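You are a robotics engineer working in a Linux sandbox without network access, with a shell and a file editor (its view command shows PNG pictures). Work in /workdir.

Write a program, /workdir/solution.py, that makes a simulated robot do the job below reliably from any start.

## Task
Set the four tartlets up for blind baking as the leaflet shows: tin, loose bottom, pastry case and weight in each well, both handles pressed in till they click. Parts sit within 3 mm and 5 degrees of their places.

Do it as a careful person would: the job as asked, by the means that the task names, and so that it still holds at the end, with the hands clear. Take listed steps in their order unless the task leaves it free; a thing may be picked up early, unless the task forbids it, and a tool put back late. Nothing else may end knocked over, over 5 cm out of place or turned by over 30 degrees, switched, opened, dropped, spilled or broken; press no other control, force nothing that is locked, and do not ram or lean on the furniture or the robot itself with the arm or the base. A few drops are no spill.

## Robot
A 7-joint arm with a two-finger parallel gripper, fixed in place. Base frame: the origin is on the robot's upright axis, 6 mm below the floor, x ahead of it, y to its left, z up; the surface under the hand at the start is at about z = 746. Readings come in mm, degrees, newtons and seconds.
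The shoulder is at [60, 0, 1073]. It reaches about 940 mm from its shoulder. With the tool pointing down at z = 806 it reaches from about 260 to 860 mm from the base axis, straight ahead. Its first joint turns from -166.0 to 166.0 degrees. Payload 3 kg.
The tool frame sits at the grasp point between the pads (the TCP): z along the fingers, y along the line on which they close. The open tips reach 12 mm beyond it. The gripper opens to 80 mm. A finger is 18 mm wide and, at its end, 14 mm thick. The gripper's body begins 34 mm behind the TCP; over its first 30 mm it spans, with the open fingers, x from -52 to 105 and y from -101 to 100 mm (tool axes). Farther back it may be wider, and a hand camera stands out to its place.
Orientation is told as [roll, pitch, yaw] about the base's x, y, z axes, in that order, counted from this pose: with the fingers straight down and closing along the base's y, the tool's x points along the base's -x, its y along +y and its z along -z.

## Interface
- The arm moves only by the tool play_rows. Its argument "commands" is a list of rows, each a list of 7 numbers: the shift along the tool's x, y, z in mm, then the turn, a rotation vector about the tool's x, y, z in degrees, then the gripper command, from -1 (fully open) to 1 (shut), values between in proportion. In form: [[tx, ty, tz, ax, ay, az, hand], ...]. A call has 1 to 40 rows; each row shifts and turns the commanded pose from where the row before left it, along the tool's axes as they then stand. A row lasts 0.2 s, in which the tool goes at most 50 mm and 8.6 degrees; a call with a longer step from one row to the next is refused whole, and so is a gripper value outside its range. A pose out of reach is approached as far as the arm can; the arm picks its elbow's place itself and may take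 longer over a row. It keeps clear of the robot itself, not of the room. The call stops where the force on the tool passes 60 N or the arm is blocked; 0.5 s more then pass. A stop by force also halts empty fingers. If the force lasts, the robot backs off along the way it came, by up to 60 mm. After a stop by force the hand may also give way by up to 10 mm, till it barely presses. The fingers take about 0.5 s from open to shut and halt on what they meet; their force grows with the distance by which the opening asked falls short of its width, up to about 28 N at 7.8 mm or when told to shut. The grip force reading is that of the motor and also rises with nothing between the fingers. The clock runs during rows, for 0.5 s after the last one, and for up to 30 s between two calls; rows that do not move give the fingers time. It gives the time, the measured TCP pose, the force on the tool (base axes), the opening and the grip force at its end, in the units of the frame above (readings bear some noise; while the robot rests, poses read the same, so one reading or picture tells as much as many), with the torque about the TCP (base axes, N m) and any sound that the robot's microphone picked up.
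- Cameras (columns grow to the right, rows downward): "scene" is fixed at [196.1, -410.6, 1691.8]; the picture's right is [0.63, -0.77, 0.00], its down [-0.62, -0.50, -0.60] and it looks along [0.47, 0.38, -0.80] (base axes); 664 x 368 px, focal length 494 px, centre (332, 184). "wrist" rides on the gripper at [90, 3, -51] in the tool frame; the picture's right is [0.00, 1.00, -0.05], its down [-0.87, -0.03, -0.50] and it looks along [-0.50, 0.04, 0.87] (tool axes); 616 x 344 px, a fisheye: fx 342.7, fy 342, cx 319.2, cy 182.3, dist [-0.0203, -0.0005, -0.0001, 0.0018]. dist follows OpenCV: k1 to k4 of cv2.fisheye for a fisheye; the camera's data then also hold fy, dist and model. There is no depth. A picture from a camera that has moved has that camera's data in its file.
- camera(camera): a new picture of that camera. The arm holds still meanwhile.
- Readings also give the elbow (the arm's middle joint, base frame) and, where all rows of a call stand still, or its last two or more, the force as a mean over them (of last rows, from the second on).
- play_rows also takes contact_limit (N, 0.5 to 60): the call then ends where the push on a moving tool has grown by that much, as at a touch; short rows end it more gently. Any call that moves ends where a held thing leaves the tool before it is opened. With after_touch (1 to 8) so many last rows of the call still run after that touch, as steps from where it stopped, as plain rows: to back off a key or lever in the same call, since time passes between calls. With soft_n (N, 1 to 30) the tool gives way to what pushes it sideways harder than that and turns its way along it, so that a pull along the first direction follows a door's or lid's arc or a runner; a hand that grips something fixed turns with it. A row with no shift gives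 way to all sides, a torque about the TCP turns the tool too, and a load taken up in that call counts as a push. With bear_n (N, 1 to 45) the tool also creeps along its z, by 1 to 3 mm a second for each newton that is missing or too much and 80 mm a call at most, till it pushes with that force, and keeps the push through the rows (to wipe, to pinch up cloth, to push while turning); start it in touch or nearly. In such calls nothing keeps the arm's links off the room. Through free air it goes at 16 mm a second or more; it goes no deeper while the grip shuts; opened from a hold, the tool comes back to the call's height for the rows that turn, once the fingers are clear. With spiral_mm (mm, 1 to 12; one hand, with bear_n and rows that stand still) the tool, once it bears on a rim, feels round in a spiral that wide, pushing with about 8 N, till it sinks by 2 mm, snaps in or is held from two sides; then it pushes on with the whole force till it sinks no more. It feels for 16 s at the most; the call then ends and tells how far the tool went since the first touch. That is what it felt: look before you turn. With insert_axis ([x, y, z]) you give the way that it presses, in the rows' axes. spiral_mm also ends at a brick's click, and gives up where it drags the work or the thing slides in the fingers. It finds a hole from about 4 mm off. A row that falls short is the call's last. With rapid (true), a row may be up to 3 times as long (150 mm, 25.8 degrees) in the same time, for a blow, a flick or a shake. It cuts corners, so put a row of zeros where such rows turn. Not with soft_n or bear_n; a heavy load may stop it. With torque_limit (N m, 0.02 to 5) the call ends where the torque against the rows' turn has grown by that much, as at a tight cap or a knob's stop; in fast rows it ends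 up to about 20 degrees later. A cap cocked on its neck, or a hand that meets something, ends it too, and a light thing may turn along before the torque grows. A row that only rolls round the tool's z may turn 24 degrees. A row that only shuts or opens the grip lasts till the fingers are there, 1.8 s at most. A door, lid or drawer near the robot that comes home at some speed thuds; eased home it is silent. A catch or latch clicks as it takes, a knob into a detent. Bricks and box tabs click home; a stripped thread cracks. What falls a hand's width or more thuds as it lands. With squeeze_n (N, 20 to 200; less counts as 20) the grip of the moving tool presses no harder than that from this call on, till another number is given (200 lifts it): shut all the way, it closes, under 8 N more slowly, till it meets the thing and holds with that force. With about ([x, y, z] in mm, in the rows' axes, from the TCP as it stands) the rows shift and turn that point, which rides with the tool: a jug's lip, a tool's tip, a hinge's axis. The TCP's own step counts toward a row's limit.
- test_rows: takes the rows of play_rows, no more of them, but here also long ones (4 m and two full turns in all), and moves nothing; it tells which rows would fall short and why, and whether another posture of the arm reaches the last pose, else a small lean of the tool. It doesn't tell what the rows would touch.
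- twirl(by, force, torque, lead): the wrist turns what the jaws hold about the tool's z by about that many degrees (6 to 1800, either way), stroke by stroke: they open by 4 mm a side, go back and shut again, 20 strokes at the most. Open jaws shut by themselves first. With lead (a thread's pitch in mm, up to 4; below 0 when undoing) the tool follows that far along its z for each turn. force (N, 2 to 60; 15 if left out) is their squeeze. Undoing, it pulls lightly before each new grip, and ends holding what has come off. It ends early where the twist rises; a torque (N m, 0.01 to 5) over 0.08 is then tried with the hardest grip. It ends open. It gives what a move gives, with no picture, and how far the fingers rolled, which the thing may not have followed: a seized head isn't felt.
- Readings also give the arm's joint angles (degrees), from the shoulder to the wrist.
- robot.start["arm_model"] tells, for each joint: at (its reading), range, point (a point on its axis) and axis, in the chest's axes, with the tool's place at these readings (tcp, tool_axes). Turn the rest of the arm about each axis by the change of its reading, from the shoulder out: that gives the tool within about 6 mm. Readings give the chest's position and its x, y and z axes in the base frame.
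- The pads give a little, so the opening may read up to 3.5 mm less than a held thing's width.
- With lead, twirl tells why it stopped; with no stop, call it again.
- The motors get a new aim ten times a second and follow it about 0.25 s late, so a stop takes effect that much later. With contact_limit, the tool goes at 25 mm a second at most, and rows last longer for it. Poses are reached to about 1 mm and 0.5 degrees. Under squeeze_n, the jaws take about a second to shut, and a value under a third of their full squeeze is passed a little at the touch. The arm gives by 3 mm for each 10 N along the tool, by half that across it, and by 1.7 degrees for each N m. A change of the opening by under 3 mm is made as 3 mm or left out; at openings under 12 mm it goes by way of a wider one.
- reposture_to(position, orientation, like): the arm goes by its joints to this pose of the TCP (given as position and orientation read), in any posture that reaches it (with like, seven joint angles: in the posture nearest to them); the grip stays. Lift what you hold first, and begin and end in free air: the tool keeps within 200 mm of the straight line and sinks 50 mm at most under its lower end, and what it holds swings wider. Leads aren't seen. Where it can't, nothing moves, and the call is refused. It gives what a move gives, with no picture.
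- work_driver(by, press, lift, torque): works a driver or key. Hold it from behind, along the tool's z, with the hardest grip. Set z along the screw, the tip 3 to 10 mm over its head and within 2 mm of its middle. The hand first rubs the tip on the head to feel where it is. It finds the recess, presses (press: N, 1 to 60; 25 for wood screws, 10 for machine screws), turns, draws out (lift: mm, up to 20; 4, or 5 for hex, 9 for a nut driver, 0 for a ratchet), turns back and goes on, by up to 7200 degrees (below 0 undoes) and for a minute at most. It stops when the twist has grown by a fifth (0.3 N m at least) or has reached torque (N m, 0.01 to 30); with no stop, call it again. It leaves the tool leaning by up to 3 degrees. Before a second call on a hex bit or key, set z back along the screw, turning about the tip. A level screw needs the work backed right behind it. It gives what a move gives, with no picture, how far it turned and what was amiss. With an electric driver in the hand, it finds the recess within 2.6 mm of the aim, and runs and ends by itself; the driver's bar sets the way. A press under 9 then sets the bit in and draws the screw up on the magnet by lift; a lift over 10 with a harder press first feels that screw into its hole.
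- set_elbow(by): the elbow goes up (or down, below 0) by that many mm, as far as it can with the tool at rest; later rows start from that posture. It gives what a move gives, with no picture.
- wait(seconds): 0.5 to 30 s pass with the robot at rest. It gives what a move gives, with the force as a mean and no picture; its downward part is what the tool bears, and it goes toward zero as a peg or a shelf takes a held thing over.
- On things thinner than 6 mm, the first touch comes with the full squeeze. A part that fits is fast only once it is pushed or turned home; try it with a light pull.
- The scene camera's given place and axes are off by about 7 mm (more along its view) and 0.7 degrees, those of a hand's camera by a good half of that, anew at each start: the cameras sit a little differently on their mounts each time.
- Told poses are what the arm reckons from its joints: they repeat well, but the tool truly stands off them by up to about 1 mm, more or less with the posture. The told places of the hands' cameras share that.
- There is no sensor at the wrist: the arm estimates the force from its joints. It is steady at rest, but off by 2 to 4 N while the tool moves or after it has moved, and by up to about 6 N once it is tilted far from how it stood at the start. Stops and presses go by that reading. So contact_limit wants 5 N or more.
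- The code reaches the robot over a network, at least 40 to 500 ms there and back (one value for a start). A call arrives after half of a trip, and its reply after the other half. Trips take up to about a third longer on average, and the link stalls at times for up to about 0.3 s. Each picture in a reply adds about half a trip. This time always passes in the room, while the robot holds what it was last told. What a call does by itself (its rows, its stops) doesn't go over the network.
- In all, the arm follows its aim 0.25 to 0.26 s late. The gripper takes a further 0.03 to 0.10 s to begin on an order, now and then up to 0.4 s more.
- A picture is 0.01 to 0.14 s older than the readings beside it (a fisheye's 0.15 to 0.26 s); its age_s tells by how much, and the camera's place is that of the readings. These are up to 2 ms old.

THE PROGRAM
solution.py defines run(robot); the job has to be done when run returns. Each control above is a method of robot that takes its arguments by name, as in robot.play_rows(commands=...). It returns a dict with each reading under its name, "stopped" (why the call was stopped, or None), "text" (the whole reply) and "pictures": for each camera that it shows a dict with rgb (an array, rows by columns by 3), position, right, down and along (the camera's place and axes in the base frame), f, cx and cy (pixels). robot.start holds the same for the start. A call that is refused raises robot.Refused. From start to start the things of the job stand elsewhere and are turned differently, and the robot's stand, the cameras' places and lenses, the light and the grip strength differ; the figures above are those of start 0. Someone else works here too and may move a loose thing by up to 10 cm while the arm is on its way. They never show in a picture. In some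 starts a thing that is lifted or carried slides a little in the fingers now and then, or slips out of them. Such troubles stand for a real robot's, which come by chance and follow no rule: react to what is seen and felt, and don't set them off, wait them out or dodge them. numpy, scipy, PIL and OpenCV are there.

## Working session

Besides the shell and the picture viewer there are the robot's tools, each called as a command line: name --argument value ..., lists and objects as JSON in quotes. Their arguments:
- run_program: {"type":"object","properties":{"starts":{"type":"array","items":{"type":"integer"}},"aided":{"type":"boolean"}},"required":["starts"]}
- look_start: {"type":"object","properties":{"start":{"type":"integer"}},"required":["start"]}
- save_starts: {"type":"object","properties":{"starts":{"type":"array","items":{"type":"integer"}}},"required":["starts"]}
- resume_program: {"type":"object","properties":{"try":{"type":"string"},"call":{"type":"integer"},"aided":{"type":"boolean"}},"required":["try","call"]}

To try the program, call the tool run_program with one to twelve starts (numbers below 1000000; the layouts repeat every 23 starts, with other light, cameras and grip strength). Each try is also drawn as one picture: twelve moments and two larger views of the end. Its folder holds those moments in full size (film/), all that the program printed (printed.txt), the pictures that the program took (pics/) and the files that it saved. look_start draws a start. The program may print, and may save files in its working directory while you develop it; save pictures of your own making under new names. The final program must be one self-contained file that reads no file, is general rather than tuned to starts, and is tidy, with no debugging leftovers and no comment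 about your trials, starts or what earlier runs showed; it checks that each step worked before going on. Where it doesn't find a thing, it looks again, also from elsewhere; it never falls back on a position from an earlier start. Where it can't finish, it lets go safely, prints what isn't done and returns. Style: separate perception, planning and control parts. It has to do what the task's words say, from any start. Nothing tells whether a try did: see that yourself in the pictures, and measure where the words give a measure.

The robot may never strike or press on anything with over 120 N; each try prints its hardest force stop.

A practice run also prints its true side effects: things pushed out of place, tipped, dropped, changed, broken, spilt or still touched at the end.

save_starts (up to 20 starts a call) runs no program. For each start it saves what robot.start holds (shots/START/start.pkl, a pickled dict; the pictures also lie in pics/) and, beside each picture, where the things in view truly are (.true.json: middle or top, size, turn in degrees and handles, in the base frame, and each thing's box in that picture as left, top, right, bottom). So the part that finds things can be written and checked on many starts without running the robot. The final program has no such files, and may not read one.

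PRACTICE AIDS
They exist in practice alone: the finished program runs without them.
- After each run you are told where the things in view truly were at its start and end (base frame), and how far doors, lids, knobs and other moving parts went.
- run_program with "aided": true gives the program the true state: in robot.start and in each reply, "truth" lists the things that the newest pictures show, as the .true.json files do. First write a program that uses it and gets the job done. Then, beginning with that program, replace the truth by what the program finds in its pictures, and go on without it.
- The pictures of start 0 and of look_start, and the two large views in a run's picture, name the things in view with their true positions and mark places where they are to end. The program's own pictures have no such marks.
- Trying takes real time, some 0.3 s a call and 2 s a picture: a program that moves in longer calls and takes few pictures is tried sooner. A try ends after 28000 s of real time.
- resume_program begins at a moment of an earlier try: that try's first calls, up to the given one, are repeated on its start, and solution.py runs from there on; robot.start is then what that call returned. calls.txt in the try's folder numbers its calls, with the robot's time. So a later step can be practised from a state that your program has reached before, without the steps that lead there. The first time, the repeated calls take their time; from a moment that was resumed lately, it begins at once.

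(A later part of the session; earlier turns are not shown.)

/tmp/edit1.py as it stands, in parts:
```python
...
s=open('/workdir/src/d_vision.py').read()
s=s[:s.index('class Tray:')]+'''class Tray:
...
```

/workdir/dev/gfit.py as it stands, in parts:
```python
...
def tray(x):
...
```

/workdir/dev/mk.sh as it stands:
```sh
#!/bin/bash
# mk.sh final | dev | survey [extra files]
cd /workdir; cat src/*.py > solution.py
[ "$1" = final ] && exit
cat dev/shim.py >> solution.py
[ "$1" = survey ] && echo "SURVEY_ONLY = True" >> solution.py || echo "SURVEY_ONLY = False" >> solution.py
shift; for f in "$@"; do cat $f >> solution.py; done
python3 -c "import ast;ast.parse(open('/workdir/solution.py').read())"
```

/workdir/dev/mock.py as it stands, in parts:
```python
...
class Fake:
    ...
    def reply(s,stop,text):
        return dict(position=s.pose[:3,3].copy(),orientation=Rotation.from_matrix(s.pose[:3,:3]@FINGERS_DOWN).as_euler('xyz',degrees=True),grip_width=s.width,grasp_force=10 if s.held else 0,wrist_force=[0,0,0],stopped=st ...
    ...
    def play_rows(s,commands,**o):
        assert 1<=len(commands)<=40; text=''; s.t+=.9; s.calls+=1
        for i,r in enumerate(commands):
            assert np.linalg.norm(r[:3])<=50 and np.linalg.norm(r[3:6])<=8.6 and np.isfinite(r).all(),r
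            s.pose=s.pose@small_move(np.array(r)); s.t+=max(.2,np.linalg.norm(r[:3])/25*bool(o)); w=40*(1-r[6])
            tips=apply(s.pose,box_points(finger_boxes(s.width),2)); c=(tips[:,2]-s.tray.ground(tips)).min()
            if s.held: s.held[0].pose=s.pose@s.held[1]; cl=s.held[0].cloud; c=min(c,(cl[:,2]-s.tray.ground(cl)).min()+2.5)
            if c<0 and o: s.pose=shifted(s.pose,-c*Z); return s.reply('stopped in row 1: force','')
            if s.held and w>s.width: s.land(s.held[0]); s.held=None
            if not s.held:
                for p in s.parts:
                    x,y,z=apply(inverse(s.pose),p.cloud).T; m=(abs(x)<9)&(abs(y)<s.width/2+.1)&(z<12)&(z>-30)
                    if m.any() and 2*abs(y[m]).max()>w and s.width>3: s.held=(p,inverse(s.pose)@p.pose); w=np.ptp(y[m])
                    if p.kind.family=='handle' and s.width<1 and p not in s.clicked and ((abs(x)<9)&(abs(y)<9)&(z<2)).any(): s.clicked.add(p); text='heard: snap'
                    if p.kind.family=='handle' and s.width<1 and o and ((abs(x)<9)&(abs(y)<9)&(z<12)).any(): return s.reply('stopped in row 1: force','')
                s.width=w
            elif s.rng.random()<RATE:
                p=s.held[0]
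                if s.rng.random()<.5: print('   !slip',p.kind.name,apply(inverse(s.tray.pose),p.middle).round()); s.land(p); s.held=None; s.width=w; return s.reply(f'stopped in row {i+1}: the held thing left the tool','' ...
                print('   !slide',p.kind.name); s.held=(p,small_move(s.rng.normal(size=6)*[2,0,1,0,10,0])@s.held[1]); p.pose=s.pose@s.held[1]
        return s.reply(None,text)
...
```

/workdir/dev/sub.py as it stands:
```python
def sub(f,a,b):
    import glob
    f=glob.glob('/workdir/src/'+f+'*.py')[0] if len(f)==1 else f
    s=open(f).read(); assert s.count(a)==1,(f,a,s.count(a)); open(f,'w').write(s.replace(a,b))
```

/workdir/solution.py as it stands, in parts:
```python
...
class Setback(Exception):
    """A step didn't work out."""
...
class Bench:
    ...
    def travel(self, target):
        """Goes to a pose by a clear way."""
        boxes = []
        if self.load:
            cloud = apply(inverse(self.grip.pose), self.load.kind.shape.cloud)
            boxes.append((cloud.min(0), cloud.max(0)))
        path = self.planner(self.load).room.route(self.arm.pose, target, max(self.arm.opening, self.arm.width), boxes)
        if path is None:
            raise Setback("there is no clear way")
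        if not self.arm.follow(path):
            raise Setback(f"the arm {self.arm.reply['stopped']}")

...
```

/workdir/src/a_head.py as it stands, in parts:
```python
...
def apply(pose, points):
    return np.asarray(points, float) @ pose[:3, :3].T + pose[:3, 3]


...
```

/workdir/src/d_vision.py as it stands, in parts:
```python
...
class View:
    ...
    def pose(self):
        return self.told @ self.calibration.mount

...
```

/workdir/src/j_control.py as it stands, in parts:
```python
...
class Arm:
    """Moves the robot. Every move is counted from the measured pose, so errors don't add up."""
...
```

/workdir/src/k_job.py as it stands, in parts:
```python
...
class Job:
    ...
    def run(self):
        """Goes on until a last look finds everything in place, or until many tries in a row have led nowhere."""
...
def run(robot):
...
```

```bash
cd /workdir/dev && cat > /tmp/e.py <<'EOF'
from sub import sub
sub('k','''raise Setback(f"the arm {self.arm.reply['stopped']}")''','''raise Setback("the arm was stopped on its way")''')
sub('mock.py','((abs(x)<9)&(abs(y)<9)&(z<2))','((abs(x)<9)&(abs(y)<9)&(z<10.5))')
EOF
PYTHONPATH=. python3 /tmp/e.py && export OMP_NUM_THREADS=1 && timeout 500 python3 mock.py 0.002 69 73 2>&1 | tail -40; cd ..; dev/mk.sh dev; wc solution.py
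```

```text
== 69
   !moved square case
Trying again: the square case isn't where it was.
   square case [ 89. 285.   4.] direct 14.9 (lean 20 tw 43) spare 8 0.2s
   handle [-137. -141.    2.] PARK 22.5 (lean 3 tw -33) spare 15 1.2s
   handle [-137.   -0.    1.] direct 14.6 (lean 25 tw -30) spare 15 0.1s
   !slide handle
   handle [-171.  163.    2.] PARK 25.9 (lean 20 tw -52) spare 15 1.2s
   handle [-137.   -0.    1.] direct 16.9 (lean 25 tw -30) spare 15 0.1s
Done.
   sim 488 calls 230 cpu 26
== 73
   !moved square weight
   square tin [129. 408.  -3.] PARK 9.9 (lean 21 tw -168) spare 12 0.6s
   round tin [ 122. -314.    3.] PARK 127.6 (lean 41 tw 102) spare 15 3.0s
   !slide round case
Trying again: the square weight isn't where it was.
   square weight [-220.  105.   -1.] direct 27.1 (lean 20 tw -166) spare 15 9.1s
   round weight [-213. -171.    5.] PARK 16.6 (lean 15 tw 162) spare 15 11.0s
   !slide round weight
   handle [-232.  204.   -8.] PARK 60.1 (lean 2 tw 175) spare 15 1.3s
   handle [-137.    0.    1.] direct 51.0 (lean 25 tw 30) spare 15 1.2s
Trying again: the handle didn't click.
Trying again: the handle didn't click.
Trying again: the handle didn't click.
Trying again: the handle didn't click.
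Trying again: the handle didn't click.
Trying again: the handle didn't click.
Trying again: the handle didn't click.
Trying again: the handle didn't click.
Trying again: the handle didn't click.
Trying again: the handle didn't click.
Trying again: the handle didn't click.
Trying again: the handle didn't click.
Not done: handle not in place; handle not clicked in.
   sim 752 calls 333 cpu 62
 1839 11285 96940 solution.py
```

```bash
cd /workdir/dev && cat ../src/b_shapes.py && cat > /tmp/m.py <<'EOF'
import sys; sys.argv=['x','0']
import mock; from mock import *
_p=Arm.press
def press(s,most,lowest):
    print('press from',apply(inverse(mock.R.tray.pose),s.pose[:3,3]).round(1),lowest-mock.R.tray.pose[2,3],s.width); _p(s,most,lowest); print('  to',apply(inverse(mock.R.tray.pose),s.pose[:3,3]).round(1),s.clicks)
Arm.press=press
mock.R=Fake(W[73],73); run(mock.R)
EOF
export OMP_NUM_THREADS=1; PYTHONPATH=. timeout 500 python3 /tmp/m.py | tail -12
```

```text
class Convex:
    """The smallest body round some points that is bounded by planes with the given normals."""

    def __init__(self, points, normals, margin):
        self.normals = unit(np.unique(np.round(np.vstack([normals, Z, -Z]), 2), axis=0))
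        self.offsets = (points @ self.normals.T).max(0) + margin

    def span(self, points, rays):
        """How far along each ray it enters the body and leaves it."""
        slope = rays @ self.normals.T
        reach = (self.offsets - points @ self.normals.T) / np.where(slope == 0, 1e-9, slope)
        return np.where(slope < 0, reach, 0).max(1), np.where(slope >= 0, reach, 1e9).min(1)


class Solid:
    """A convex body, with or without a cavity, given as a stack of rounded rectangles.

    A ring is (z, half length, half width, corner radius). The outside is listed upwards, the cavity
    downwards.
    """

    def __init__(self, outside, cavity=(), frame=np.eye(4), spacing=2.5):
        rings = np.array(list(outside) + list(cavity), float)
        _, half_x, half_y, corner = rings[np.argmax(rings[:, 1])]
        core, bearing = [], []
        for quarter, (start, end) in enumerate(itertools.pairwise([(1, -1), (1, 1), (-1, 1), (-1, -1), (1, -1)])):
            straight = int(np.ceil(2 * ((half_x if quarter % 2 else half_y) - corner) / spacing))
            curved = int(max(4, corner * np.pi / 2 / spacing))
            core += [np.add(start, np.subtract(end, start) * (k + 0.5) / straight) for k in range(straight)]
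            core += [end] * curved
            bearing += [quarter] * straight + [quarter + (k + 0.5) / curved for k in range(curved)]
        bearing = np.array(bearing) * np.pi / 2
        outward = np.stack([np.cos(bearing), np.sin(bearing)], -1)
        flat = np.array(core) * (rings[:, None, 1:3] - rings[:, None, 3:]) + outward * rings[:, None, 3:]
        points = np.dstack([flat, np.repeat(rings[:, :1], len(bearing), 1)])
        tangents = np.stack([-outward[:, 1], outward[:, 0], 0 * bearing], -1)
        caps = np.tile(Z, (1, len(bearing), 1))
        normals = np.vstack([-caps, unit(np.cross(tangents, np.diff(points, axis=0))), caps])
        count = len(outside)
        self.frame, self.spacing = frame, spacing
        self.points, self.normals = points, normals
        self.tangents = np.broadcast_to(tangents, points.shape)
        self.sharp = (normals[1:] * normals[:-1]).sum(-1) < 0.72
        self.body = Convex(np.vstack(points[:count]), np.vstack(normals[1:count]), -0.3)
        self.hollow = Convex(np.vstack(points[count:]), -np.vstack(normals[count + 1:]), 0.3) if cavity else None
        self.cloud = apply(frame, np.vstack([points[-1]] + [
            np.vstack(np.linspace(low, high, int(np.linalg.norm(high[0] - low[0]) / 5) + 1, endpoint=False))
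            for low, high in itertools.pairwise(points)]))
        self.middle = (self.cloud.min(0) + self.cloud.max(0)) / 2
        self.radius = np.linalg.norm(self.cloud - self.middle, axis=1).max()

    def edges(self, eye):
        """Points and directions of the creases and outlines that face the eye, and which are outlines."""
        sight = unit(apply(inverse(self.frame), eye) - self.points)
        before, after = (self.normals[:-1] * sight).sum(-1), (self.normals[1:] * sight).sum(-1)
        outline = (before > 0) != (after > 0)
        chosen = outline | (self.sharp & (before > 0))
        points, tangents, outlines = [self.points[chosen]], [self.tangents[chosen]], [outline[chosen]]
        facing, next_facing = after[:-1], np.roll(after[:-1], -1, 1)
        for band, k in zip(*np.nonzero((facing > 0) != (next_facing > 0))):
            share = facing[band, k] / (facing[band, k] - next_facing[band, k])
            ends = self.points[band:band + 2]
            low, high = (1 - share) * ends[:, k] + share * ends[:, (k + 1) % facing.shape[1]]
            count = int(round(np.linalg.norm(high - low) / self.spacing))
            points.append(low + np.outer(np.arange(count) + 0.5, high - low) / max(count, 1))
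            tangents.append(np.tile(unit(high - low), (count, 1)))
            outlines.append(np.ones(count, bool))
        return apply(self.frame, np.vstack(points)), np.vstack(tangents) @ self.frame[:3, :3].T, np.hstack(outlines)

    def hides(self, points, eye):
        """Which of the points lie behind this body, as seen from the eye."""
        rays = unit(eye - points)
        near = np.linalg.norm(np.cross(self.middle - points, rays), axis=1) < self.radius
        points, rays = apply(inverse(self.frame), points[near]), rays[near] @ self.frame[:3, :3]
        enter, leave = self.body.span(points, rays)
        depth = leave - enter
        if self.hollow:
            hollow_enter, hollow_leave = self.hollow.span(points, rays)
            depth -= np.maximum(0, np.minimum(leave, hollow_leave) - np.maximum(enter, hollow_enter))
        near[near] = depth > 0.1
        return near


class Shape:
    """A rigid thing made of solids."""

    def __init__(self, *solids):
        self.solids = solids
        self.cloud = np.vstack([solid.cloud for solid in solids])
        self.middle = (self.cloud.min(0) + self.cloud.max(0)) / 2
        self.radius = np.linalg.norm(self.cloud - self.middle, axis=1).max()

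    def hides(self, pose, points, eye):
        back = inverse(pose)
        return np.any([solid.hides(apply(back, points), apply(back, eye)) for solid in self.solids], 0)

    def edges(self, pose, eye):
        """The visible edges of the thing at a pose: points, directions and which are outlines."""
        found = [solid.edges(apply(inverse(pose), eye)) for solid in self.solids]
        points, tangents, outlines = (np.concatenate(column) for column in zip(*found))
        points, tangents = apply(pose, points), tangents @ pose[:3, :3].T
        seen = ~self.hides(pose, points, eye)
        return points[seen], tangents[seen], outlines[seen]


def rings(profile, corner=1.0):
    """Rings from (z, half width) pairs; corner is the corners' radius as a share of the half width."""
    return [(z, half, half, corner * half) for z, half in profile]


def block(low, high, spacing=5.0):
    half_x, half_y, _ = np.subtract(high, low) / 2
    frame = pose_of([low[0] + half_x, low[1] + half_y, 0])
    return Solid([(z, half_x, half_y, 0.1) for z in (low[2], high[2])], frame=frame, spacing=spacing)Traceback (most recent call last):
  File "/tmp/m.py", line 2, in <module>
    import mock; from mock import *
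    ^^^^^^^^^^^
  File "/workdir/dev/mock.py", line 2, in <module>
    from ds import *
  File "/workdir/dev/ds.py", line 4, in <module>
    for f in sorted(glob.glob('/workdir/src/*.py')): exec(compile(open(f).read(),f,'exec'))
                                                     ~~~~^^^^^^^^^^^^^^^^^^^^^^^^^^^^^^^^^^
  File "/workdir/src/a_head.py", line 14, in <module>
    import cv2
ModuleNotFoundError: No module named 'cv2'
```

```bash
cd /workdir/dev && export OMP_NUM_THREADS=1; cp /tmp/m.py m1.py; timeout 500 python3 m1.py | tail -42 | head -14
```

```text
   square tin [129. 408.  -3.] PARK 9.9 (lean 21 tw -168) spare 12 0.5s
   round tin [ 122. -314.    3.] PARK 127.6 (lean 41 tw 102) spare 15 2.5s
   round weight [-213. -171.    5.] PARK 16.6 (lean 15 tw 162) spare 15 9.2s
   handle [-232.  204.   -8.] PARK 60.1 (lean 2 tw 175) spare 15 1.2s
   handle [-137.    0.    1.] direct 51.0 (lean 25 tw 30) spare 15 1.0s
press from [  0.  100.   66.2] 65.2093584730394 0.0
  to [  0.  100.   64.2] 0
Trying again: the handle didn't click.
press from [  0.  100.   66.2] 65.2093584730394 0.0
  to [  0.  100.   64.2] 0
Trying again: the handle didn't click.
press from [  0.  100.   66.2] 65.2093584730394 0.0
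  to [  0.  100.   64.2] 0
Trying again: the handle didn't click.
```

```bash
cd /workdir/dev && python3 - <<'EOF'
from sub import sub
sub('mock.py',"(z<12)).any(): return s.reply('stopped in row 1: force','')","(z<12)).any(): return s.reply('stopped in row 1: force',text)")
EOF
cd .. && dev/mk.sh dev
```

```text
(no output)
```

run_program --starts '[131,115,139,140,143,144,145,147,148,149,151,152]' --aided true

```text
start 131: the program ran to its end; ended at 808 s after 562 calls; force stops 0; side effects: none; picture: runs/016_start131/film.png
truly, at the start (base frame, mm): round tartlet tin middle [656.0, -114.0, 756.0], turned -90.0 degrees; round tin bottom middle [619.0, 348.0, 759.0], turned 101.0 degrees; round pastry case middle [724.0, -112.0, 757.0], turned 53.0 degrees; round pie weight middle [600.0, -182.0, 764.0], turned 83.0 degrees; square tartlet tin middle [784.0, 254.0, 756.0], turned 125.0 degrees; square tin bottom middle [726.0, 425.0, 759.0], turned -82.0 degrees; square pastry case middle [731.0, -206.0, 757.0], turned -18.0 degrees; square pie weight middle [662.0, -290.0, 764.0], turned -54.0 degrees; square tartlet tin middle [691.0, 241.0, 756.0], turned 6.0 degrees; square tin bottom middle [713.0, 337.0, 759.0], turned 58.0 degrees; square pastry case middle [762.0, -304.0, 757.0], turned 107.0 degrees; square pie weight middle [515.0, 5.0, 764.0], turned -21.0 degrees; round tartlet tin middle [785.0, 329.0, 756.0], turned 73.0 degrees; round tin bottom middle [616.0, 260.0, 759.0], turned -109.0 degrees; round pastry case middle [839.0, 424.0, 757.0], turned -56.0 degrees; round pie weight middle [447.0, -307.0, 758.0], turned 25.0 degrees
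truly, at the end (base frame, mm): round tartlet tin middle [652.0, 43.0, 763.0], turned -96.0 degrees; round pastry case middle [652.0, 44.0, 767.0], turned 61.0 degrees; round pie weight middle [654.0, 44.0, 778.0], turned 89.0 degrees; square tartlet tin middle [731.0, 34.0, 763.0], turned 175.0 degrees; square pastry case middle [730.0, 32.0, 767.0], turned -8.0 degrees; square pie weight middle [730.0, 33.0, 778.0], turned -98.0 degrees; square tartlet tin middle [662.0, 121.0, 763.0], turned -7.0 degrees; square pastry case middle [662.0, 120.0, 767.0], turned 83.0 degrees; square pie weight middle [663.0, 121.0, 778.0], turned -9.0 degrees; round tartlet tin middle [741.0, 111.0, 763.0], turned 39.0 degrees; round pastry case middle [741.0, 110.0, 767.0], turned -153.0 degrees; round pie weight middle [741.0, 109.0, 778.0], turned 52.0 degrees; rack handle middle [683.0, -22.0, 781.0], turned -98.0 degrees; rack handle middle [710.0, 176.0, 781.0], turned 82.0 degrees; tartlet rack middle [696.0, 77.0, 756.0], turned -98.0 degrees; tartlet board middle [661.0, 82.0, 746.0], turned -98.0 degrees
152 pics cpu 132 ['round tin slipped out.', 'arm was stopped on its way.', 'e is no room to take the round bottom.', 'e is no room to take the round bottom.', 'e is no room to take the round bottom.'] Done.

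start 115: the program ran to its end; ended at 753 s after 460 calls; force stops 0; side effects: none; picture: runs/016_start115/film.png
truly, at the start (base frame, mm): round tartlet tin middle [825.0, 218.0, 767.0], turned 5.0 degrees; round tin bottom middle [750.0, 387.0, 770.0], turned -96.0 degrees; round pastry case middle [725.0, -166.0, 768.0], turned 136.0 degrees; round pie weight middle [598.0, -328.0, 776.0], turned 150.0 degrees; square tartlet tin middle [655.0, -147.0, 767.0], turned -141.0 degrees; square tin bottom middle [636.0, 315.0, 770.0], turned -79.0 degrees; square pastry case middle [794.0, 279.0, 768.0], turned -56.0 degrees; square pie weight middle [668.0, -210.0, 776.0], turned 115.0 degrees; square tartlet tin middle [729.0, 223.0, 767.0], turned 33.0 degrees; square tin bottom middle [628.0, 227.0, 770.0], turned -117.0 degrees; square pastry case middle [735.0, -365.0, 768.0], turned 23.0 degrees; square pie weight middle [470.0, -14.0, 764.0], turned 99.0 degrees; round tartlet tin middle [731.0, -275.0, 767.0], turned -135.0 degrees; round tin bottom middle [733.0, 299.0, 770.0], turned -90.0 degrees; round pastry case middle [826.0, 377.0, 768.0], turned -171.0 degrees; round pie weight middle [530.0, 99.0, 776.0], turned 177.0 degrees
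truly, at the end (base frame, mm): round tartlet tin middle [753.0, 69.0, 774.0], turned -39.0 degrees; round pastry case middle [664.0, 5.0, 778.0], turned 143.0 degrees; round pie weight middle [751.0, 71.0, 789.0], turned 156.0 degrees; square tartlet tin middle [741.0, -8.0, 774.0], turned -99.0 degrees; square pastry case middle [675.0, 81.0, 778.0], turned -9.0 degrees; square pie weight middle [741.0, -8.0, 789.0], turned 81.0 degrees; square tartlet tin middle [676.0, 80.0, 774.0], turned -8.0 degrees; square pastry case middle [740.0, -8.0, 778.0], turned -9.0 degrees; square pie weight middle [676.0, 81.0, 789.0], turned 82.0 degrees; round tartlet tin middle [665.0, 4.0, 774.0], turned -128.0 degrees; round pastry case middle [753.0, 70.0, 778.0], turned 30.0 degrees; round pie weight middle [663.0, 3.0, 789.0], turned -177.0 degrees; rack handle middle [724.0, 135.0, 793.0], turned 81.0 degrees; rack handle middle [693.0, -63.0, 793.0], turned -99.0 degrees; tartlet rack middle [708.0, 36.0, 767.0], turned -99.0 degrees; tartlet board middle [674.0, 42.0, 758.0], turned -99.0 degrees
127 pics cpu 111 ["square case isn't where it was.", 'e is no room to take the square case.', 'round case slipped out.'] Done.

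start 139: the program ran to its end; ended at 687 s after 385 calls; force stops 0; side effects: none; picture: runs/016_start139/film.png
truly, at the start (base frame, mm): round tartlet tin middle [675.0, 267.0, 764.0], turned -105.0 degrees; round tin bottom middle [694.0, 335.0, 767.0], turned 86.0 degrees; round pastry case middle [768.0, 258.0, 765.0], turned -174.0 degrees; round pie weight middle [596.0, -183.0, 773.0], turned -10.0 degrees; square tartlet tin middle [703.0, -114.0, 764.0], turned 167.0 degrees; square tin bottom middle [679.0, 424.0, 767.0], turned 131.0 degrees; square pastry case middle [822.0, -84.0, 765.0], turned 105.0 degrees; square pie weight middle [740.0, -178.0, 773.0], turned -41.0 degrees; square tartlet tin middle [773.0, 340.0, 764.0], turned 38.0 degrees; square tin bottom middle [601.0, 236.0, 767.0], turned 104.0 degrees; square pastry case middle [810.0, -280.0, 765.0], turned -83.0 degrees; square pie weight middle [602.0, -41.0, 773.0], turned 59.0 degrees; round tartlet tin middle [823.0, -202.0, 764.0], turned 43.0 degrees; round tin bottom middle [599.0, 326.0, 767.0], turned 117.0 degrees; round pastry case middle [752.0, 445.0, 765.0], turned 127.0 degrees; round pie weight middle [744.0, -256.0, 773.0], turned -95.0 degrees
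truly, at the end (base frame, mm): round tartlet tin middle [761.0, 119.0, 771.0], turned -101.0 degrees; round pastry case middle [760.0, 118.0, 775.0], turned -170.0 degrees; round pie weight middle [689.0, 35.0, 786.0], turned -6.0 degrees; square tartlet tin middle [766.0, 39.0, 771.0], turned -177.0 degrees; square pastry case middle [766.0, 40.0, 775.0], turned 94.0 degrees; square pie weight middle [683.0, 113.0, 786.0], turned 4.0 degrees; square tartlet tin middle [683.0, 113.0, 771.0], turned 94.0 degrees; square pastry case middle [683.0, 112.0, 775.0], turned -86.0 degrees; square pie weight middle [768.0, 40.0, 786.0], turned 94.0 degrees; round tartlet tin middle [688.0, 34.0, 771.0], turned 46.0 degrees; round pastry case middle [688.0, 34.0, 775.0], turned -170.0 degrees; round pie weight middle [761.0, 119.0, 786.0], turned -91.0 degrees; rack handle middle [718.0, 176.0, 790.0], turned 94.0 degrees; rack handle middle [732.0, -23.0, 790.0], turned -86.0 degrees; tartlet rack middle [725.0, 76.0, 764.0], turned -86.0 degrees; tartlet board middle [690.0, 74.0, 755.0], turned -86.0 degrees
105 pics cpu 57 ["square weight isn't where it was."] Done.

start 140: the program ran to its end; ended at 682 s after 473 calls; force stops 0; side effects: none; picture: runs/016_start140/film.png
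truly, at the start (base frame, mm): round tartlet tin middle [795.0, -264.0, 766.0], turned -55.0 degrees; round tin bottom middle [594.0, 343.0, 770.0], turned 88.0 degrees; round pastry case middle [806.0, 461.0, 767.0], turned 8.0 degrees; round pie weight middle [735.0, -205.0, 775.0], turned 179.0 degrees; square tartlet tin middle [823.0, 363.0, 766.0], turned -51.0 degrees; square tin bottom middle [687.0, 434.0, 770.0], turned 77.0 degrees; square pastry case middle [824.0, -194.0, 767.0], turned 128.0 degrees; square pie weight middle [703.0, -307.0, 775.0], turned 47.0 degrees; square tartlet tin middle [699.0, 264.0, 766.0], turned -3.0 degrees; square tin bottom middle [688.0, 344.0, 770.0], turned -104.0 degrees; square pastry case middle [767.0, -106.0, 767.0], turned -46.0 degrees; square pie weight middle [567.0, -101.0, 775.0], turned 126.0 degrees; round tartlet tin middle [660.0, -76.0, 766.0], turned -141.0 degrees; round tin bottom middle [593.0, 252.0, 770.0], turned -71.0 degrees; round pastry case middle [770.0, 238.0, 767.0], turned 24.0 degrees; round pie weight middle [545.0, -202.0, 775.0], turned 176.0 degrees
truly, at the end (base frame, mm): round tartlet tin middle [740.0, 120.0, 773.0], turned -36.0 degrees; round pastry case middle [662.0, 42.0, 778.0], turned 68.0 degrees; round pie weight middle [662.0, 42.0, 788.0], turned 180.0 degrees; square tartlet tin middle [741.0, 43.0, 773.0], turned 180.0 degrees; square pastry case middle [661.0, 121.0, 778.0], turned 179.0 degrees; square pie weight middle [660.0, 120.0, 788.0], turned 90.0 degrees; square tartlet tin middle [661.0, 121.0, 773.0], turned 1.0 degrees; square pastry case middle [740.0, 43.0, 778.0], turned -89.0 degrees; square pie weight middle [739.0, 42.0, 788.0], turned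 93.0 degrees; round tartlet tin middle [662.0, 43.0, 773.0], turned -141.0 degrees; round pastry case middle [739.0, 121.0, 778.0], turned 24.0 degrees; round pie weight middle [739.0, 120.0, 788.0], turned 176.0 degrees; rack handle middle [701.0, -18.0, 792.0], turned -90.0 degrees; rack handle middle [700.0, 182.0, 792.0], turned 90.0 degrees; tartlet rack middle [701.0, 82.0, 766.0], turned -90.0 degrees; tartlet board middle [665.0, 82.0, 757.0], turned -90.0 degrees
130 pics cpu 139 ['e is no room to take the handle.', 'hand fell short of a pose.'] Done.

start 143: the program ran to its end; ended at 739 s after 414 calls; force stops 0; side effects: none; picture: runs/016_start143/film.png
truly, at the start (base frame, mm): round tartlet tin middle [777.0, -91.0, 756.0], turned 23.0 degrees; round tin bottom middle [525.0, 432.0, 759.0], turned -115.0 degrees; round pastry case middle [797.0, 30.0, 757.0], turned -81.0 degrees; round pie weight middle [643.0, -104.0, 764.0], turned 61.0 degrees; square tartlet tin middle [645.0, 83.0, 756.0], turned 79.0 degrees; square tin bottom middle [595.0, 536.0, 759.0], turned -50.0 degrees; square pastry case middle [679.0, 627.0, 757.0], turned 90.0 degrees; square pie weight middle [650.0, -9.0, 764.0], turned 66.0 degrees; square tartlet tin middle [699.0, 471.0, 756.0], turned -9.0 degrees; square tin bottom middle [589.0, 623.0, 759.0], turned 99.0 degrees; square pastry case middle [764.0, 119.0, 757.0], turned 48.0 degrees; square pie weight middle [476.0, 278.0, 764.0], turned 36.0 degrees; round tartlet tin middle [593.0, 451.0, 756.0], turned 27.0 degrees; round tin bottom middle [511.0, 522.0, 759.0], turned -111.0 degrees; round pastry case middle [688.0, 553.0, 757.0], turned -41.0 degrees; round pie weight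 middle [486.0, 189.0, 764.0], turned 140.0 degrees
truly, at the end (base frame, mm): round tartlet tin middle [620.0, 232.0, 763.0], turned 16.0 degrees; round pastry case middle [619.0, 231.0, 767.0], turned -73.0 degrees; round pie weight middle [685.0, 320.0, 778.0], turned 68.0 degrees; square tartlet tin middle [697.0, 243.0, 763.0], turned 97.0 degrees; square pastry case middle [607.0, 309.0, 767.0], turned -172.0 degrees; square pie weight middle [696.0, 243.0, 778.0], turned 98.0 degrees; square tartlet tin middle [609.0, 310.0, 763.0], turned 97.0 degrees; square pastry case middle [696.0, 242.0, 767.0], turned 98.0 degrees; square pie weight middle [608.0, 310.0, 778.0], turned 8.0 degrees; round tartlet tin middle [686.0, 321.0, 763.0], turned 19.0 degrees; round pastry case middle [685.0, 321.0, 767.0], turned -94.0 degrees; round pie weight middle [619.0, 231.0, 778.0], turned 132.0 degrees; rack handle middle [640.0, 376.0, 781.0], turned 97.0 degrees; rack handle middle [666.0, 178.0, 781.0], turned -82.0 degrees; tartlet board middle [618.0, 272.0, 746.0], turned -83.0 degrees; tartlet rack middle [653.0, 277.0, 756.0], turned -82.0 degrees
109 pics cpu 56 [] Done.

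start 144: the program ran to its end; ended at 827 s after 483 calls; force stops 0; side effects: none; picture: runs/016_start144/film.png
truly, at the start (base frame, mm): round tartlet tin middle [765.0, 241.0, 757.0], turned 86.0 degrees; round tin bottom middle [674.0, 312.0, 760.0], turned 86.0 degrees; round pastry case middle [659.0, 238.0, 758.0], turned -1.0 degrees; round pie weight middle [636.0, -310.0, 766.0], turned -153.0 degrees; square tartlet tin middle [774.0, -109.0, 757.0], turned -95.0 degrees; square tin bottom middle [672.0, 406.0, 760.0], turned -85.0 degrees; square pastry case middle [765.0, -213.0, 758.0], turned -90.0 degrees; square pie weight middle [633.0, -210.0, 766.0], turned -73.0 degrees; square tartlet tin middle [765.0, 431.0, 757.0], turned 129.0 degrees; square tin bottom middle [575.0, 310.0, 760.0], turned 109.0 degrees; square pastry case middle [748.0, 326.0, 758.0], turned -9.0 degrees; square pie weight middle [522.0, -241.0, 766.0], turned -34.0 degrees; round tartlet tin middle [813.0, -332.0, 757.0], turned 92.0 degrees; round tin bottom middle [579.0, 215.0, 760.0], turned 72.0 degrees; round pastry case middle [672.0, -123.0, 758.0], turned -90.0 degrees; round pie weight middle [499.0, -171.0, 766.0], turned 16.0 degrees
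truly, at the end (base frame, mm): round tartlet tin middle [728.0, 87.0, 764.0], turned 56.0 degrees; round pastry case middle [728.0, 88.0, 768.0], turned 0.0 degrees; round pie weight middle [653.0, 10.0, 779.0], turned -153.0 degrees; square tartlet tin middle [728.0, 11.0, 764.0], turned -89.0 degrees; square pastry case middle [728.0, 10.0, 768.0], turned -90.0 degrees; square pie weight middle [729.0, 11.0, 779.0], turned -89.0 degrees; square tartlet tin middle [649.0, 88.0, 764.0], turned -180.0 degrees; square tin bottom middle [648.0, 87.0, 757.0], turned 92.0 degrees; square pastry case middle [553.0, 51.0, 758.0], turned -90.0 degrees; square pie weight middle [522.0, -241.0, 766.0], turned -34.0 degrees; round tartlet tin middle [650.0, 9.0, 764.0], turned 63.0 degrees; round pastry case middle [651.0, 10.0, 768.0], turned -89.0 degrees; round pie weight middle [499.0, -171.0, 766.0], turned 16.0 degrees; rack handle middle [491.0, 230.0, 756.0], turned 146.0 degrees; rack handle middle [548.0, -353.0, 756.0], turned -145.0 degrees; tartlet rack middle [689.0, 49.0, 757.0], turned -90.0 degrees
177 pics cpu 259 ["square weight isn't where it was.", "round weight isn't where it was.", "square weight isn't where it was.", "round weight isn't where it was.", "square weight isn't where it was."] Not done: round weight not in place; square tin not in place; square bottom not in place; square case not in place; square weight not in place; handle not in place; handle not in place.

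start 145: the program ran to its end; ended at 669 s after 405 calls; force stops 0; side effects: none; picture: runs/016_start145/film.png
truly, at the start (base frame, mm): round tartlet tin middle [786.0, 115.0, 767.0], turned -26.0 degrees; round tin bottom middle [705.0, 226.0, 770.0], turned 95.0 degrees; round pastry case middle [672.0, 128.0, 768.0], turned 48.0 degrees; round pie weight middle [607.0, -259.0, 776.0], turned -138.0 degrees; square tartlet tin middle [767.0, -402.0, 767.0], turned 132.0 degrees; square tin bottom middle [711.0, 321.0, 770.0], turned 94.0 degrees; square pastry case middle [714.0, -294.0, 768.0], turned -103.0 degrees; square pie weight middle [664.0, -410.0, 776.0], turned -83.0 degrees; square tartlet tin middle [836.0, 363.0, 763.0], turned 27.0 degrees; square tin bottom middle [604.0, 151.0, 770.0], turned -105.0 degrees; square pastry case middle [807.0, 216.0, 768.0], turned -25.0 degrees; square pie weight middle [556.0, -44.0, 776.0], turned 8.0 degrees; round tartlet tin middle [752.0, -201.0, 767.0], turned -105.0 degrees; round tin bottom middle [605.0, 240.0, 770.0], turned -97.0 degrees; round pastry case middle [656.0, -216.0, 768.0], turned 156.0 degrees; round pie weight middle [471.0, -7.0, 764.0], turned -118.0 degrees
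truly, at the end (base frame, mm): round tartlet tin middle [732.0, -2.0, 774.0], turned -47.0 degrees; round pastry case middle [732.0, -3.0, 778.0], turned 42.0 degrees; round pie weight middle [732.0, -1.0, 789.0], turned -131.0 degrees; square tartlet tin middle [722.0, -80.0, 774.0], turned -97.0 degrees; square pastry case middle [722.0, -78.0, 778.0], turned -96.0 degrees; square pie weight middle [723.0, -79.0, 789.0], turned -97.0 degrees; square tartlet tin middle [654.0, 7.0, 774.0], turned 83.0 degrees; square pastry case middle [654.0, 9.0, 778.0], turned -7.0 degrees; square pie weight middle [654.0, 8.0, 789.0], turned -6.0 degrees; round tartlet tin middle [646.0, -70.0, 774.0], turned -142.0 degrees; round pastry case middle [645.0, -71.0, 778.0], turned 150.0 degrees; round pie weight middle [646.0, -70.0, 789.0], turned -124.0 degrees; rack handle middle [700.0, 64.0, 793.0], turned 83.0 degrees; rack handle middle [677.0, -135.0, 793.0], turned -97.0 degrees; tartlet rack middle [688.0, -35.0, 767.0], turned -97.0 degrees; tartlet board middle [653.0, -31.0, 758.0], turned -97.0 degrees
110 pics cpu 52 ["square weight isn't where it was."] Done.

start 147: the program ran to its end; ended at 633 s after 439 calls; force stops 0; side effects: none; picture: runs/016_start147/film.png
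truly, at the start (base frame, mm): round tartlet tin middle [773.0, 33.0, 769.0], turned -152.0 degrees; round tin bottom middle [695.0, 145.0, 772.0], turned 85.0 degrees; round pastry case middle [770.0, -476.0, 770.0], turned -139.0 degrees; round pie weight middle [670.0, -477.0, 778.0], turned -92.0 degrees; square tartlet tin middle [751.0, -302.0, 769.0], turned 5.0 degrees; square tin bottom middle [711.0, 239.0, 772.0], turned 85.0 degrees; square pastry case middle [762.0, 137.0, 770.0], turned 68.0 degrees; square pie weight middle [573.0, -490.0, 778.0], turned 138.0 degrees; square tartlet tin middle [722.0, -381.0, 769.0], turned -117.0 degrees; square tin bottom middle [604.0, 154.0, 772.0], turned 82.0 degrees; square pastry case middle [688.0, 74.0, 770.0], turned -104.0 degrees; square pie weight middle [584.0, -407.0, 778.0], turned 49.0 degrees; round tartlet tin middle [792.0, 248.0, 769.0], turned 7.0 degrees; round tin bottom middle [593.0, 65.0, 772.0], turned 93.0 degrees; round pastry case middle [664.0, -269.0, 770.0], turned -125.0 degrees; round pie weight middle [462.0, -510.0, 772.0], turned -31.0 degrees
truly, at the end (base frame, mm): round tartlet tin middle [732.0, -79.0, 776.0], turned -129.0 degrees; round pastry case middle [731.0, -79.0, 780.0], turned -160.0 degrees; round pie weight middle [647.0, -149.0, 791.0], turned -98.0 degrees; square tartlet tin middle [724.0, -156.0, 776.0], turned -7.0 degrees; square pastry case middle [724.0, -157.0, 780.0], turned 84.0 degrees; square pie weight middle [653.0, -70.0, 791.0], turned 175.0 degrees; square tartlet tin middle [655.0, -72.0, 776.0], turned -96.0 degrees; square pastry case middle [654.0, -72.0, 780.0], turned -95.0 degrees; square pie weight middle [724.0, -158.0, 791.0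], turned 85.0 degrees; round tartlet tin middle [646.0, -150.0, 776.0], turned 2.0 degrees; round pastry case middle [647.0, -149.0, 780.0], turned -130.0 degrees; round pie weight middle [732.0, -80.0, 791.0], turned -28.0 degrees; rack handle middle [699.0, -15.0, 795.0], turned 84.0 degrees; rack handle middle [679.0, -214.0, 795.0], turned -96.0 degrees; tartlet rack middle [689.0, -115.0, 769.0], turned -96.0 degrees; tartlet board middle [654.0, -112.0, 760.0], turned -96.0 degrees
116 pics cpu 57 ['round case slipped out.'] Done.

start 148: the program ran to its end; ended at 794 s after 476 calls; force stops 0; side effects: none; picture: runs/016_start148/film.png
truly, at the start (base frame, mm): round tartlet tin middle [870.0, 289.0, 763.0], turned 88.0 degrees; round tin bottom middle [742.0, 271.0, 766.0], turned 105.0 degrees; round pastry case middle [771.0, -253.0, 763.0], turned 117.0 degrees; round pie weight middle [737.0, -428.0, 771.0], turned 142.0 degrees; square tartlet tin middle [856.0, 134.0, 763.0], turned 112.0 degrees; square tin bottom middle [736.0, 180.0, 766.0], turned -113.0 degrees; square pastry case middle [708.0, 119.0, 763.0], turned -9.0 degrees; square pie weight middle [689.0, -355.0, 771.0], turned -51.0 degrees; square tartlet tin middle [641.0, -242.0, 763.0], turned 155.0 degrees; square tin bottom middle [640.0, 186.0, 766.0], turned -116.0 degrees; square pastry case middle [787.0, -476.0, 763.0], turned -9.0 degrees; square pie weight middle [491.0, -119.0, 759.0], turned 99.0 degrees; round tartlet tin middle [777.0, -339.0, 763.0], turned 166.0 degrees; round tin bottom middle [634.0, 101.0, 766.0], turned -102.0 degrees; round pastry case middle [822.0, 69.0, 763.0], turned 62.0 degrees; round pie weight middle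 [576.0, -2.0, 771.0], turned 153.0 degrees
truly, at the end (base frame, mm): round tartlet tin middle [762.0, -51.0, 770.0], turned -143.0 degrees; round pastry case middle [675.0, -119.0, 774.0], turned 111.0 degrees; round pie weight middle [761.0, -50.0, 784.0], turned 135.0 degrees; square tartlet tin middle [684.0, -41.0, 770.0], turned 173.0 degrees; square pastry case middle [684.0, -42.0, 774.0], turned -6.0 degrees; square pie weight middle [752.0, -128.0, 784.0], turned -7.0 degrees; square tartlet tin middle [753.0, -128.0, 770.0], turned -97.0 degrees; square pastry case middle [752.0, -128.0, 774.0], turned 84.0 degrees; square pie weight middle [683.0, -41.0, 784.0], turned 84.0 degrees; round tartlet tin middle [675.0, -119.0, 770.0], turned 161.0 degrees; round pastry case middle [761.0, -51.0, 774.0], turned 132.0 degrees; round pie weight middle [675.0, -119.0, 784.0], turned 148.0 degrees; rack handle middle [706.0, -184.0, 788.0], turned -97.0 degrees; rack handle middle [730.0, 15.0, 788.0], turned 83.0 degrees; tartlet board middle [683.0, -80.0, 753.0], turned -97.0 degrees; tartlet rack middle [718.0, -84.0, 763.0], turned -97.0 degrees
130 pics cpu 75 ['e is no room to put the square tin down.', 'square case slipped out.', "round case isn't where it was."] Done.

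start 149: the program ran to its end; ended at 617 s after 400 calls; force stops 0; side effects: none; picture: runs/016_start149/film.png
truly, at the start (base frame, mm): round tartlet tin middle [699.0, -266.0, 770.0], turned -85.0 degrees; round tin bottom middle [597.0, 97.0, 773.0], turned 84.0 degrees; round pastry case middle [664.0, 89.0, 771.0], turned -130.0 degrees; round pie weight middle [530.0, -353.0, 778.0], turned 161.0 degrees; square tartlet tin middle [760.0, 63.0, 770.0], turned 32.0 degrees; square tin bottom middle [727.0, 254.0, 773.0], turned 99.0 degrees; square pastry case middle [685.0, -357.0, 771.0], turned 100.0 degrees; square pie weight middle [552.0, -495.0, 773.0], turned -65.0 degrees; square tartlet tin middle [790.0, 226.0, 770.0], turned 159.0 degrees; square tin bottom middle [701.0, 160.0, 773.0], turned -78.0 degrees; square pastry case middle [616.0, -383.0, 771.0], turned 2.0 degrees; square pie weight middle [470.0, -180.0, 778.0], turned 46.0 degrees; round tartlet tin middle [796.0, 132.0, 770.0], turned -150.0 degrees; round tin bottom middle [617.0, 183.0, 773.0], turned -90.0 degrees; round pastry case middle [623.0, -250.0, 771.0], turned 127.0 degrees; round pie weight middle [412.0, -471.0, 771.0], turned -145.0 degrees
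truly, at the end (base frame, mm): round tartlet tin middle [620.0, -126.0, 777.0], turned -68.0 degrees; round pastry case middle [712.0, -66.0, 781.0], turned -126.0 degrees; round pie weight middle [620.0, -126.0, 792.0], turned 163.0 degrees; square tartlet tin middle [636.0, -51.0, 777.0], turned 78.0 degrees; square pastry case middle [696.0, -144.0, 781.0], turned 77.0 degrees; square pie weight middle [696.0, -142.0, 792.0], turned -103.0 degrees; square tartlet tin middle [696.0, -142.0, 777.0], turned 168.0 degrees; square pastry case middle [636.0, -51.0, 781.0], turned -12.0 degrees; square pie weight middle [636.0, -50.0, 792.0], turned 78.0 degrees; round tartlet tin middle [712.0, -67.0, 777.0], turned -147.0 degrees; round pastry case middle [620.0, -126.0, 781.0], turned 131.0 degrees; round pie weight middle [713.0, -65.0, 792.0], turned -140.0 degrees; rack handle middle [687.0, 2.0, 795.0], turned 78.0 degrees; rack handle middle [645.0, -194.0, 795.0], turned -102.0 degrees; tartlet rack middle [666.0, -96.0, 770.0], turned -102.0 degrees; tartlet board middle [631.0, -89.0, 760.0], turned -102.0 degrees
104 pics cpu 55 [] Done.

start 151: the program ran to its end; ended at 656 s after 443 calls; force stops 0; side effects: none; picture: runs/016_start151/film.png
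truly, at the start (base frame, mm): round tartlet tin middle [761.0, 106.0, 758.0], turned -163.0 degrees; round tin bottom middle [582.0, 208.0, 762.0], turned 122.0 degrees; round pastry case middle [675.0, -220.0, 759.0], turned 91.0 degrees; round pie weight middle [522.0, -168.0, 767.0], turned -56.0 degrees; square tartlet tin middle [767.0, 212.0, 758.0], turned -90.0 degrees; square tin bottom middle [578.0, 119.0, 762.0], turned 89.0 degrees; square pastry case middle [648.0, 126.0, 759.0], turned -33.0 degrees; square pie weight middle [710.0, -364.0, 767.0], turned 125.0 degrees; square tartlet tin middle [755.0, -222.0, 758.0], turned 29.0 degrees; square tin bottom middle [672.0, 211.0, 762.0], turned -74.0 degrees; square pastry case middle [794.0, -439.0, 759.0], turned 105.0 degrees; square pie weight middle [702.0, -274.0, 767.0], turned 35.0 degrees; round tartlet tin middle [632.0, -383.0, 758.0], turned -141.0 degrees; round tin bottom middle [674.0, 305.0, 762.0], turned 123.0 degrees; round pastry case middle [767.0, 326.0, 759.0], turned -116.0 degrees; round pie weight middle [554.0, -354.0, 767.0], turned -104.0 degrees
truly, at the end (base frame, mm): round tartlet tin middle [730.0, -12.0, 765.0], turned -163.0 degrees; round pastry case middle [652.0, -89.0, 769.0], turned 90.0 degrees; round pie weight middle [653.0, -89.0, 780.0], turned -55.0 degrees; square tartlet tin middle [652.0, -11.0, 765.0], turned -90.0 degrees; square pastry case middle [652.0, -12.0, 769.0], turned 0.0 degrees; square pie weight middle [652.0, -10.0, 780.0], turned 91.0 degrees; square tartlet tin middle [730.0, -88.0, 765.0], turned 179.0 degrees; square pastry case middle [730.0, -89.0, 769.0], turned 0.0 degrees; square pie weight middle [730.0, -91.0, 780.0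], turned 0.0 degrees; round tartlet tin middle [652.0, -89.0, 765.0], turned -156.0 degrees; round pastry case middle [731.0, -10.0, 769.0], turned -116.0 degrees; round pie weight middle [730.0, -10.0, 780.0], turned -119.0 degrees; rack handle middle [692.0, 50.0, 784.0], turned 90.0 degrees; rack handle middle [691.0, -150.0, 784.0], turned -90.0 degrees; tartlet board middle [656.0, -50.0, 749.0], turned -90.0 degrees; tartlet rack middle [691.0, -50.0, 758.0], turned -90.0 degrees
113 pics cpu 63 ['e is no room to put the square tin down.', 'arm was stopped on its way.'] Done.

start 152: the program ran to its end; ended at 829 s after 324 calls; force stops 0; side effects: none; picture: runs/016_start152/film.png
truly, at the start (base frame, mm): round tartlet tin middle [822.0, -150.0, 752.0], turned -133.0 degrees; round tin bottom middle [628.0, 330.0, 755.0], turned -87.0 degrees; round pastry case middle [805.0, -278.0, 753.0], turned -169.0 degrees; round pie weight middle [593.0, -156.0, 760.0], turned -99.0 degrees; square tartlet tin middle [838.0, -364.0, 752.0], turned -41.0 degrees; square tin bottom middle [566.0, 139.0, 755.0], turned 97.0 degrees; square pastry case middle [730.0, -184.0, 753.0], turned 114.0 degrees; square pie weight middle [718.0, -379.0, 760.0], turned 41.0 degrees; square tartlet tin middle [771.0, 396.0, 748.0], turned -93.0 degrees; square tin bottom middle [647.0, 245.0, 755.0], turned -71.0 degrees; square pastry case middle [728.0, 165.0, 753.0], turned -5.0 degrees; square pie weight middle [712.0, -291.0, 760.0], turned -74.0 degrees; round tartlet tin middle [634.0, 168.0, 752.0], turned -14.0 degrees; round tin bottom middle [554.0, 222.0, 755.0], turned 87.0 degrees; round pastry case middle [746.0, 244.0, 753.0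], turned -33.0 degrees; round pie weight middle [503.0, -116.0, 748.0], turned -128.0 degrees
truly, at the end (base frame, mm): round tartlet tin middle [738.0, 34.0, 759.0], turned -92.0 degrees; round tin bottom middle [628.0, 330.0, 755.0], turned -87.0 degrees; round pastry case middle [805.0, -278.0, 753.0], turned -169.0 degrees; round pie weight middle [593.0, -156.0, 760.0], turned -99.0 degrees; square tartlet tin middle [662.0, 21.0, 759.0], turned -80.0 degrees; square tin bottom middle [662.0, 22.0, 752.0], turned 99.0 degrees; square pastry case middle [730.0, -184.0, 753.0], turned 114.0 degrees; square pie weight middle [718.0, -379.0, 760.0], turned 41.0 degrees; square tartlet tin middle [750.0, -43.0, 759.0], turned -170.0 degrees; square tin bottom middle [647.0, 245.0, 755.0], turned -71.0 degrees; square pastry case middle [728.0, 165.0, 753.0], turned -5.0 degrees; square pie weight middle [712.0, -291.0, 760.0], turned -74.0 degrees; round tartlet tin middle [673.0, -56.0, 759.0], turned -4.0 degrees; round tin bottom middle [554.0, 222.0, 755.0], turned 87.0 degrees; round pastry case middle [746.0, 244.0, 753.0], turned -33.0 degrees; round pie weight middle [503.0, -116.0, 748.0], turned -128.0 degrees
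141 pics cpu 704 ['e is no room to put the square bottom down', 'e is no room to take the square bottom.', 'e is no room to take the square bottom.', 'e is no room to take the square bottom.', 'e is no room to take the square bottom.'] Not done: round bottom not in place; round bottom not in place; round case not in place; round case not in place; round weight not in place; round weight not in place; square tin not in place; square
```

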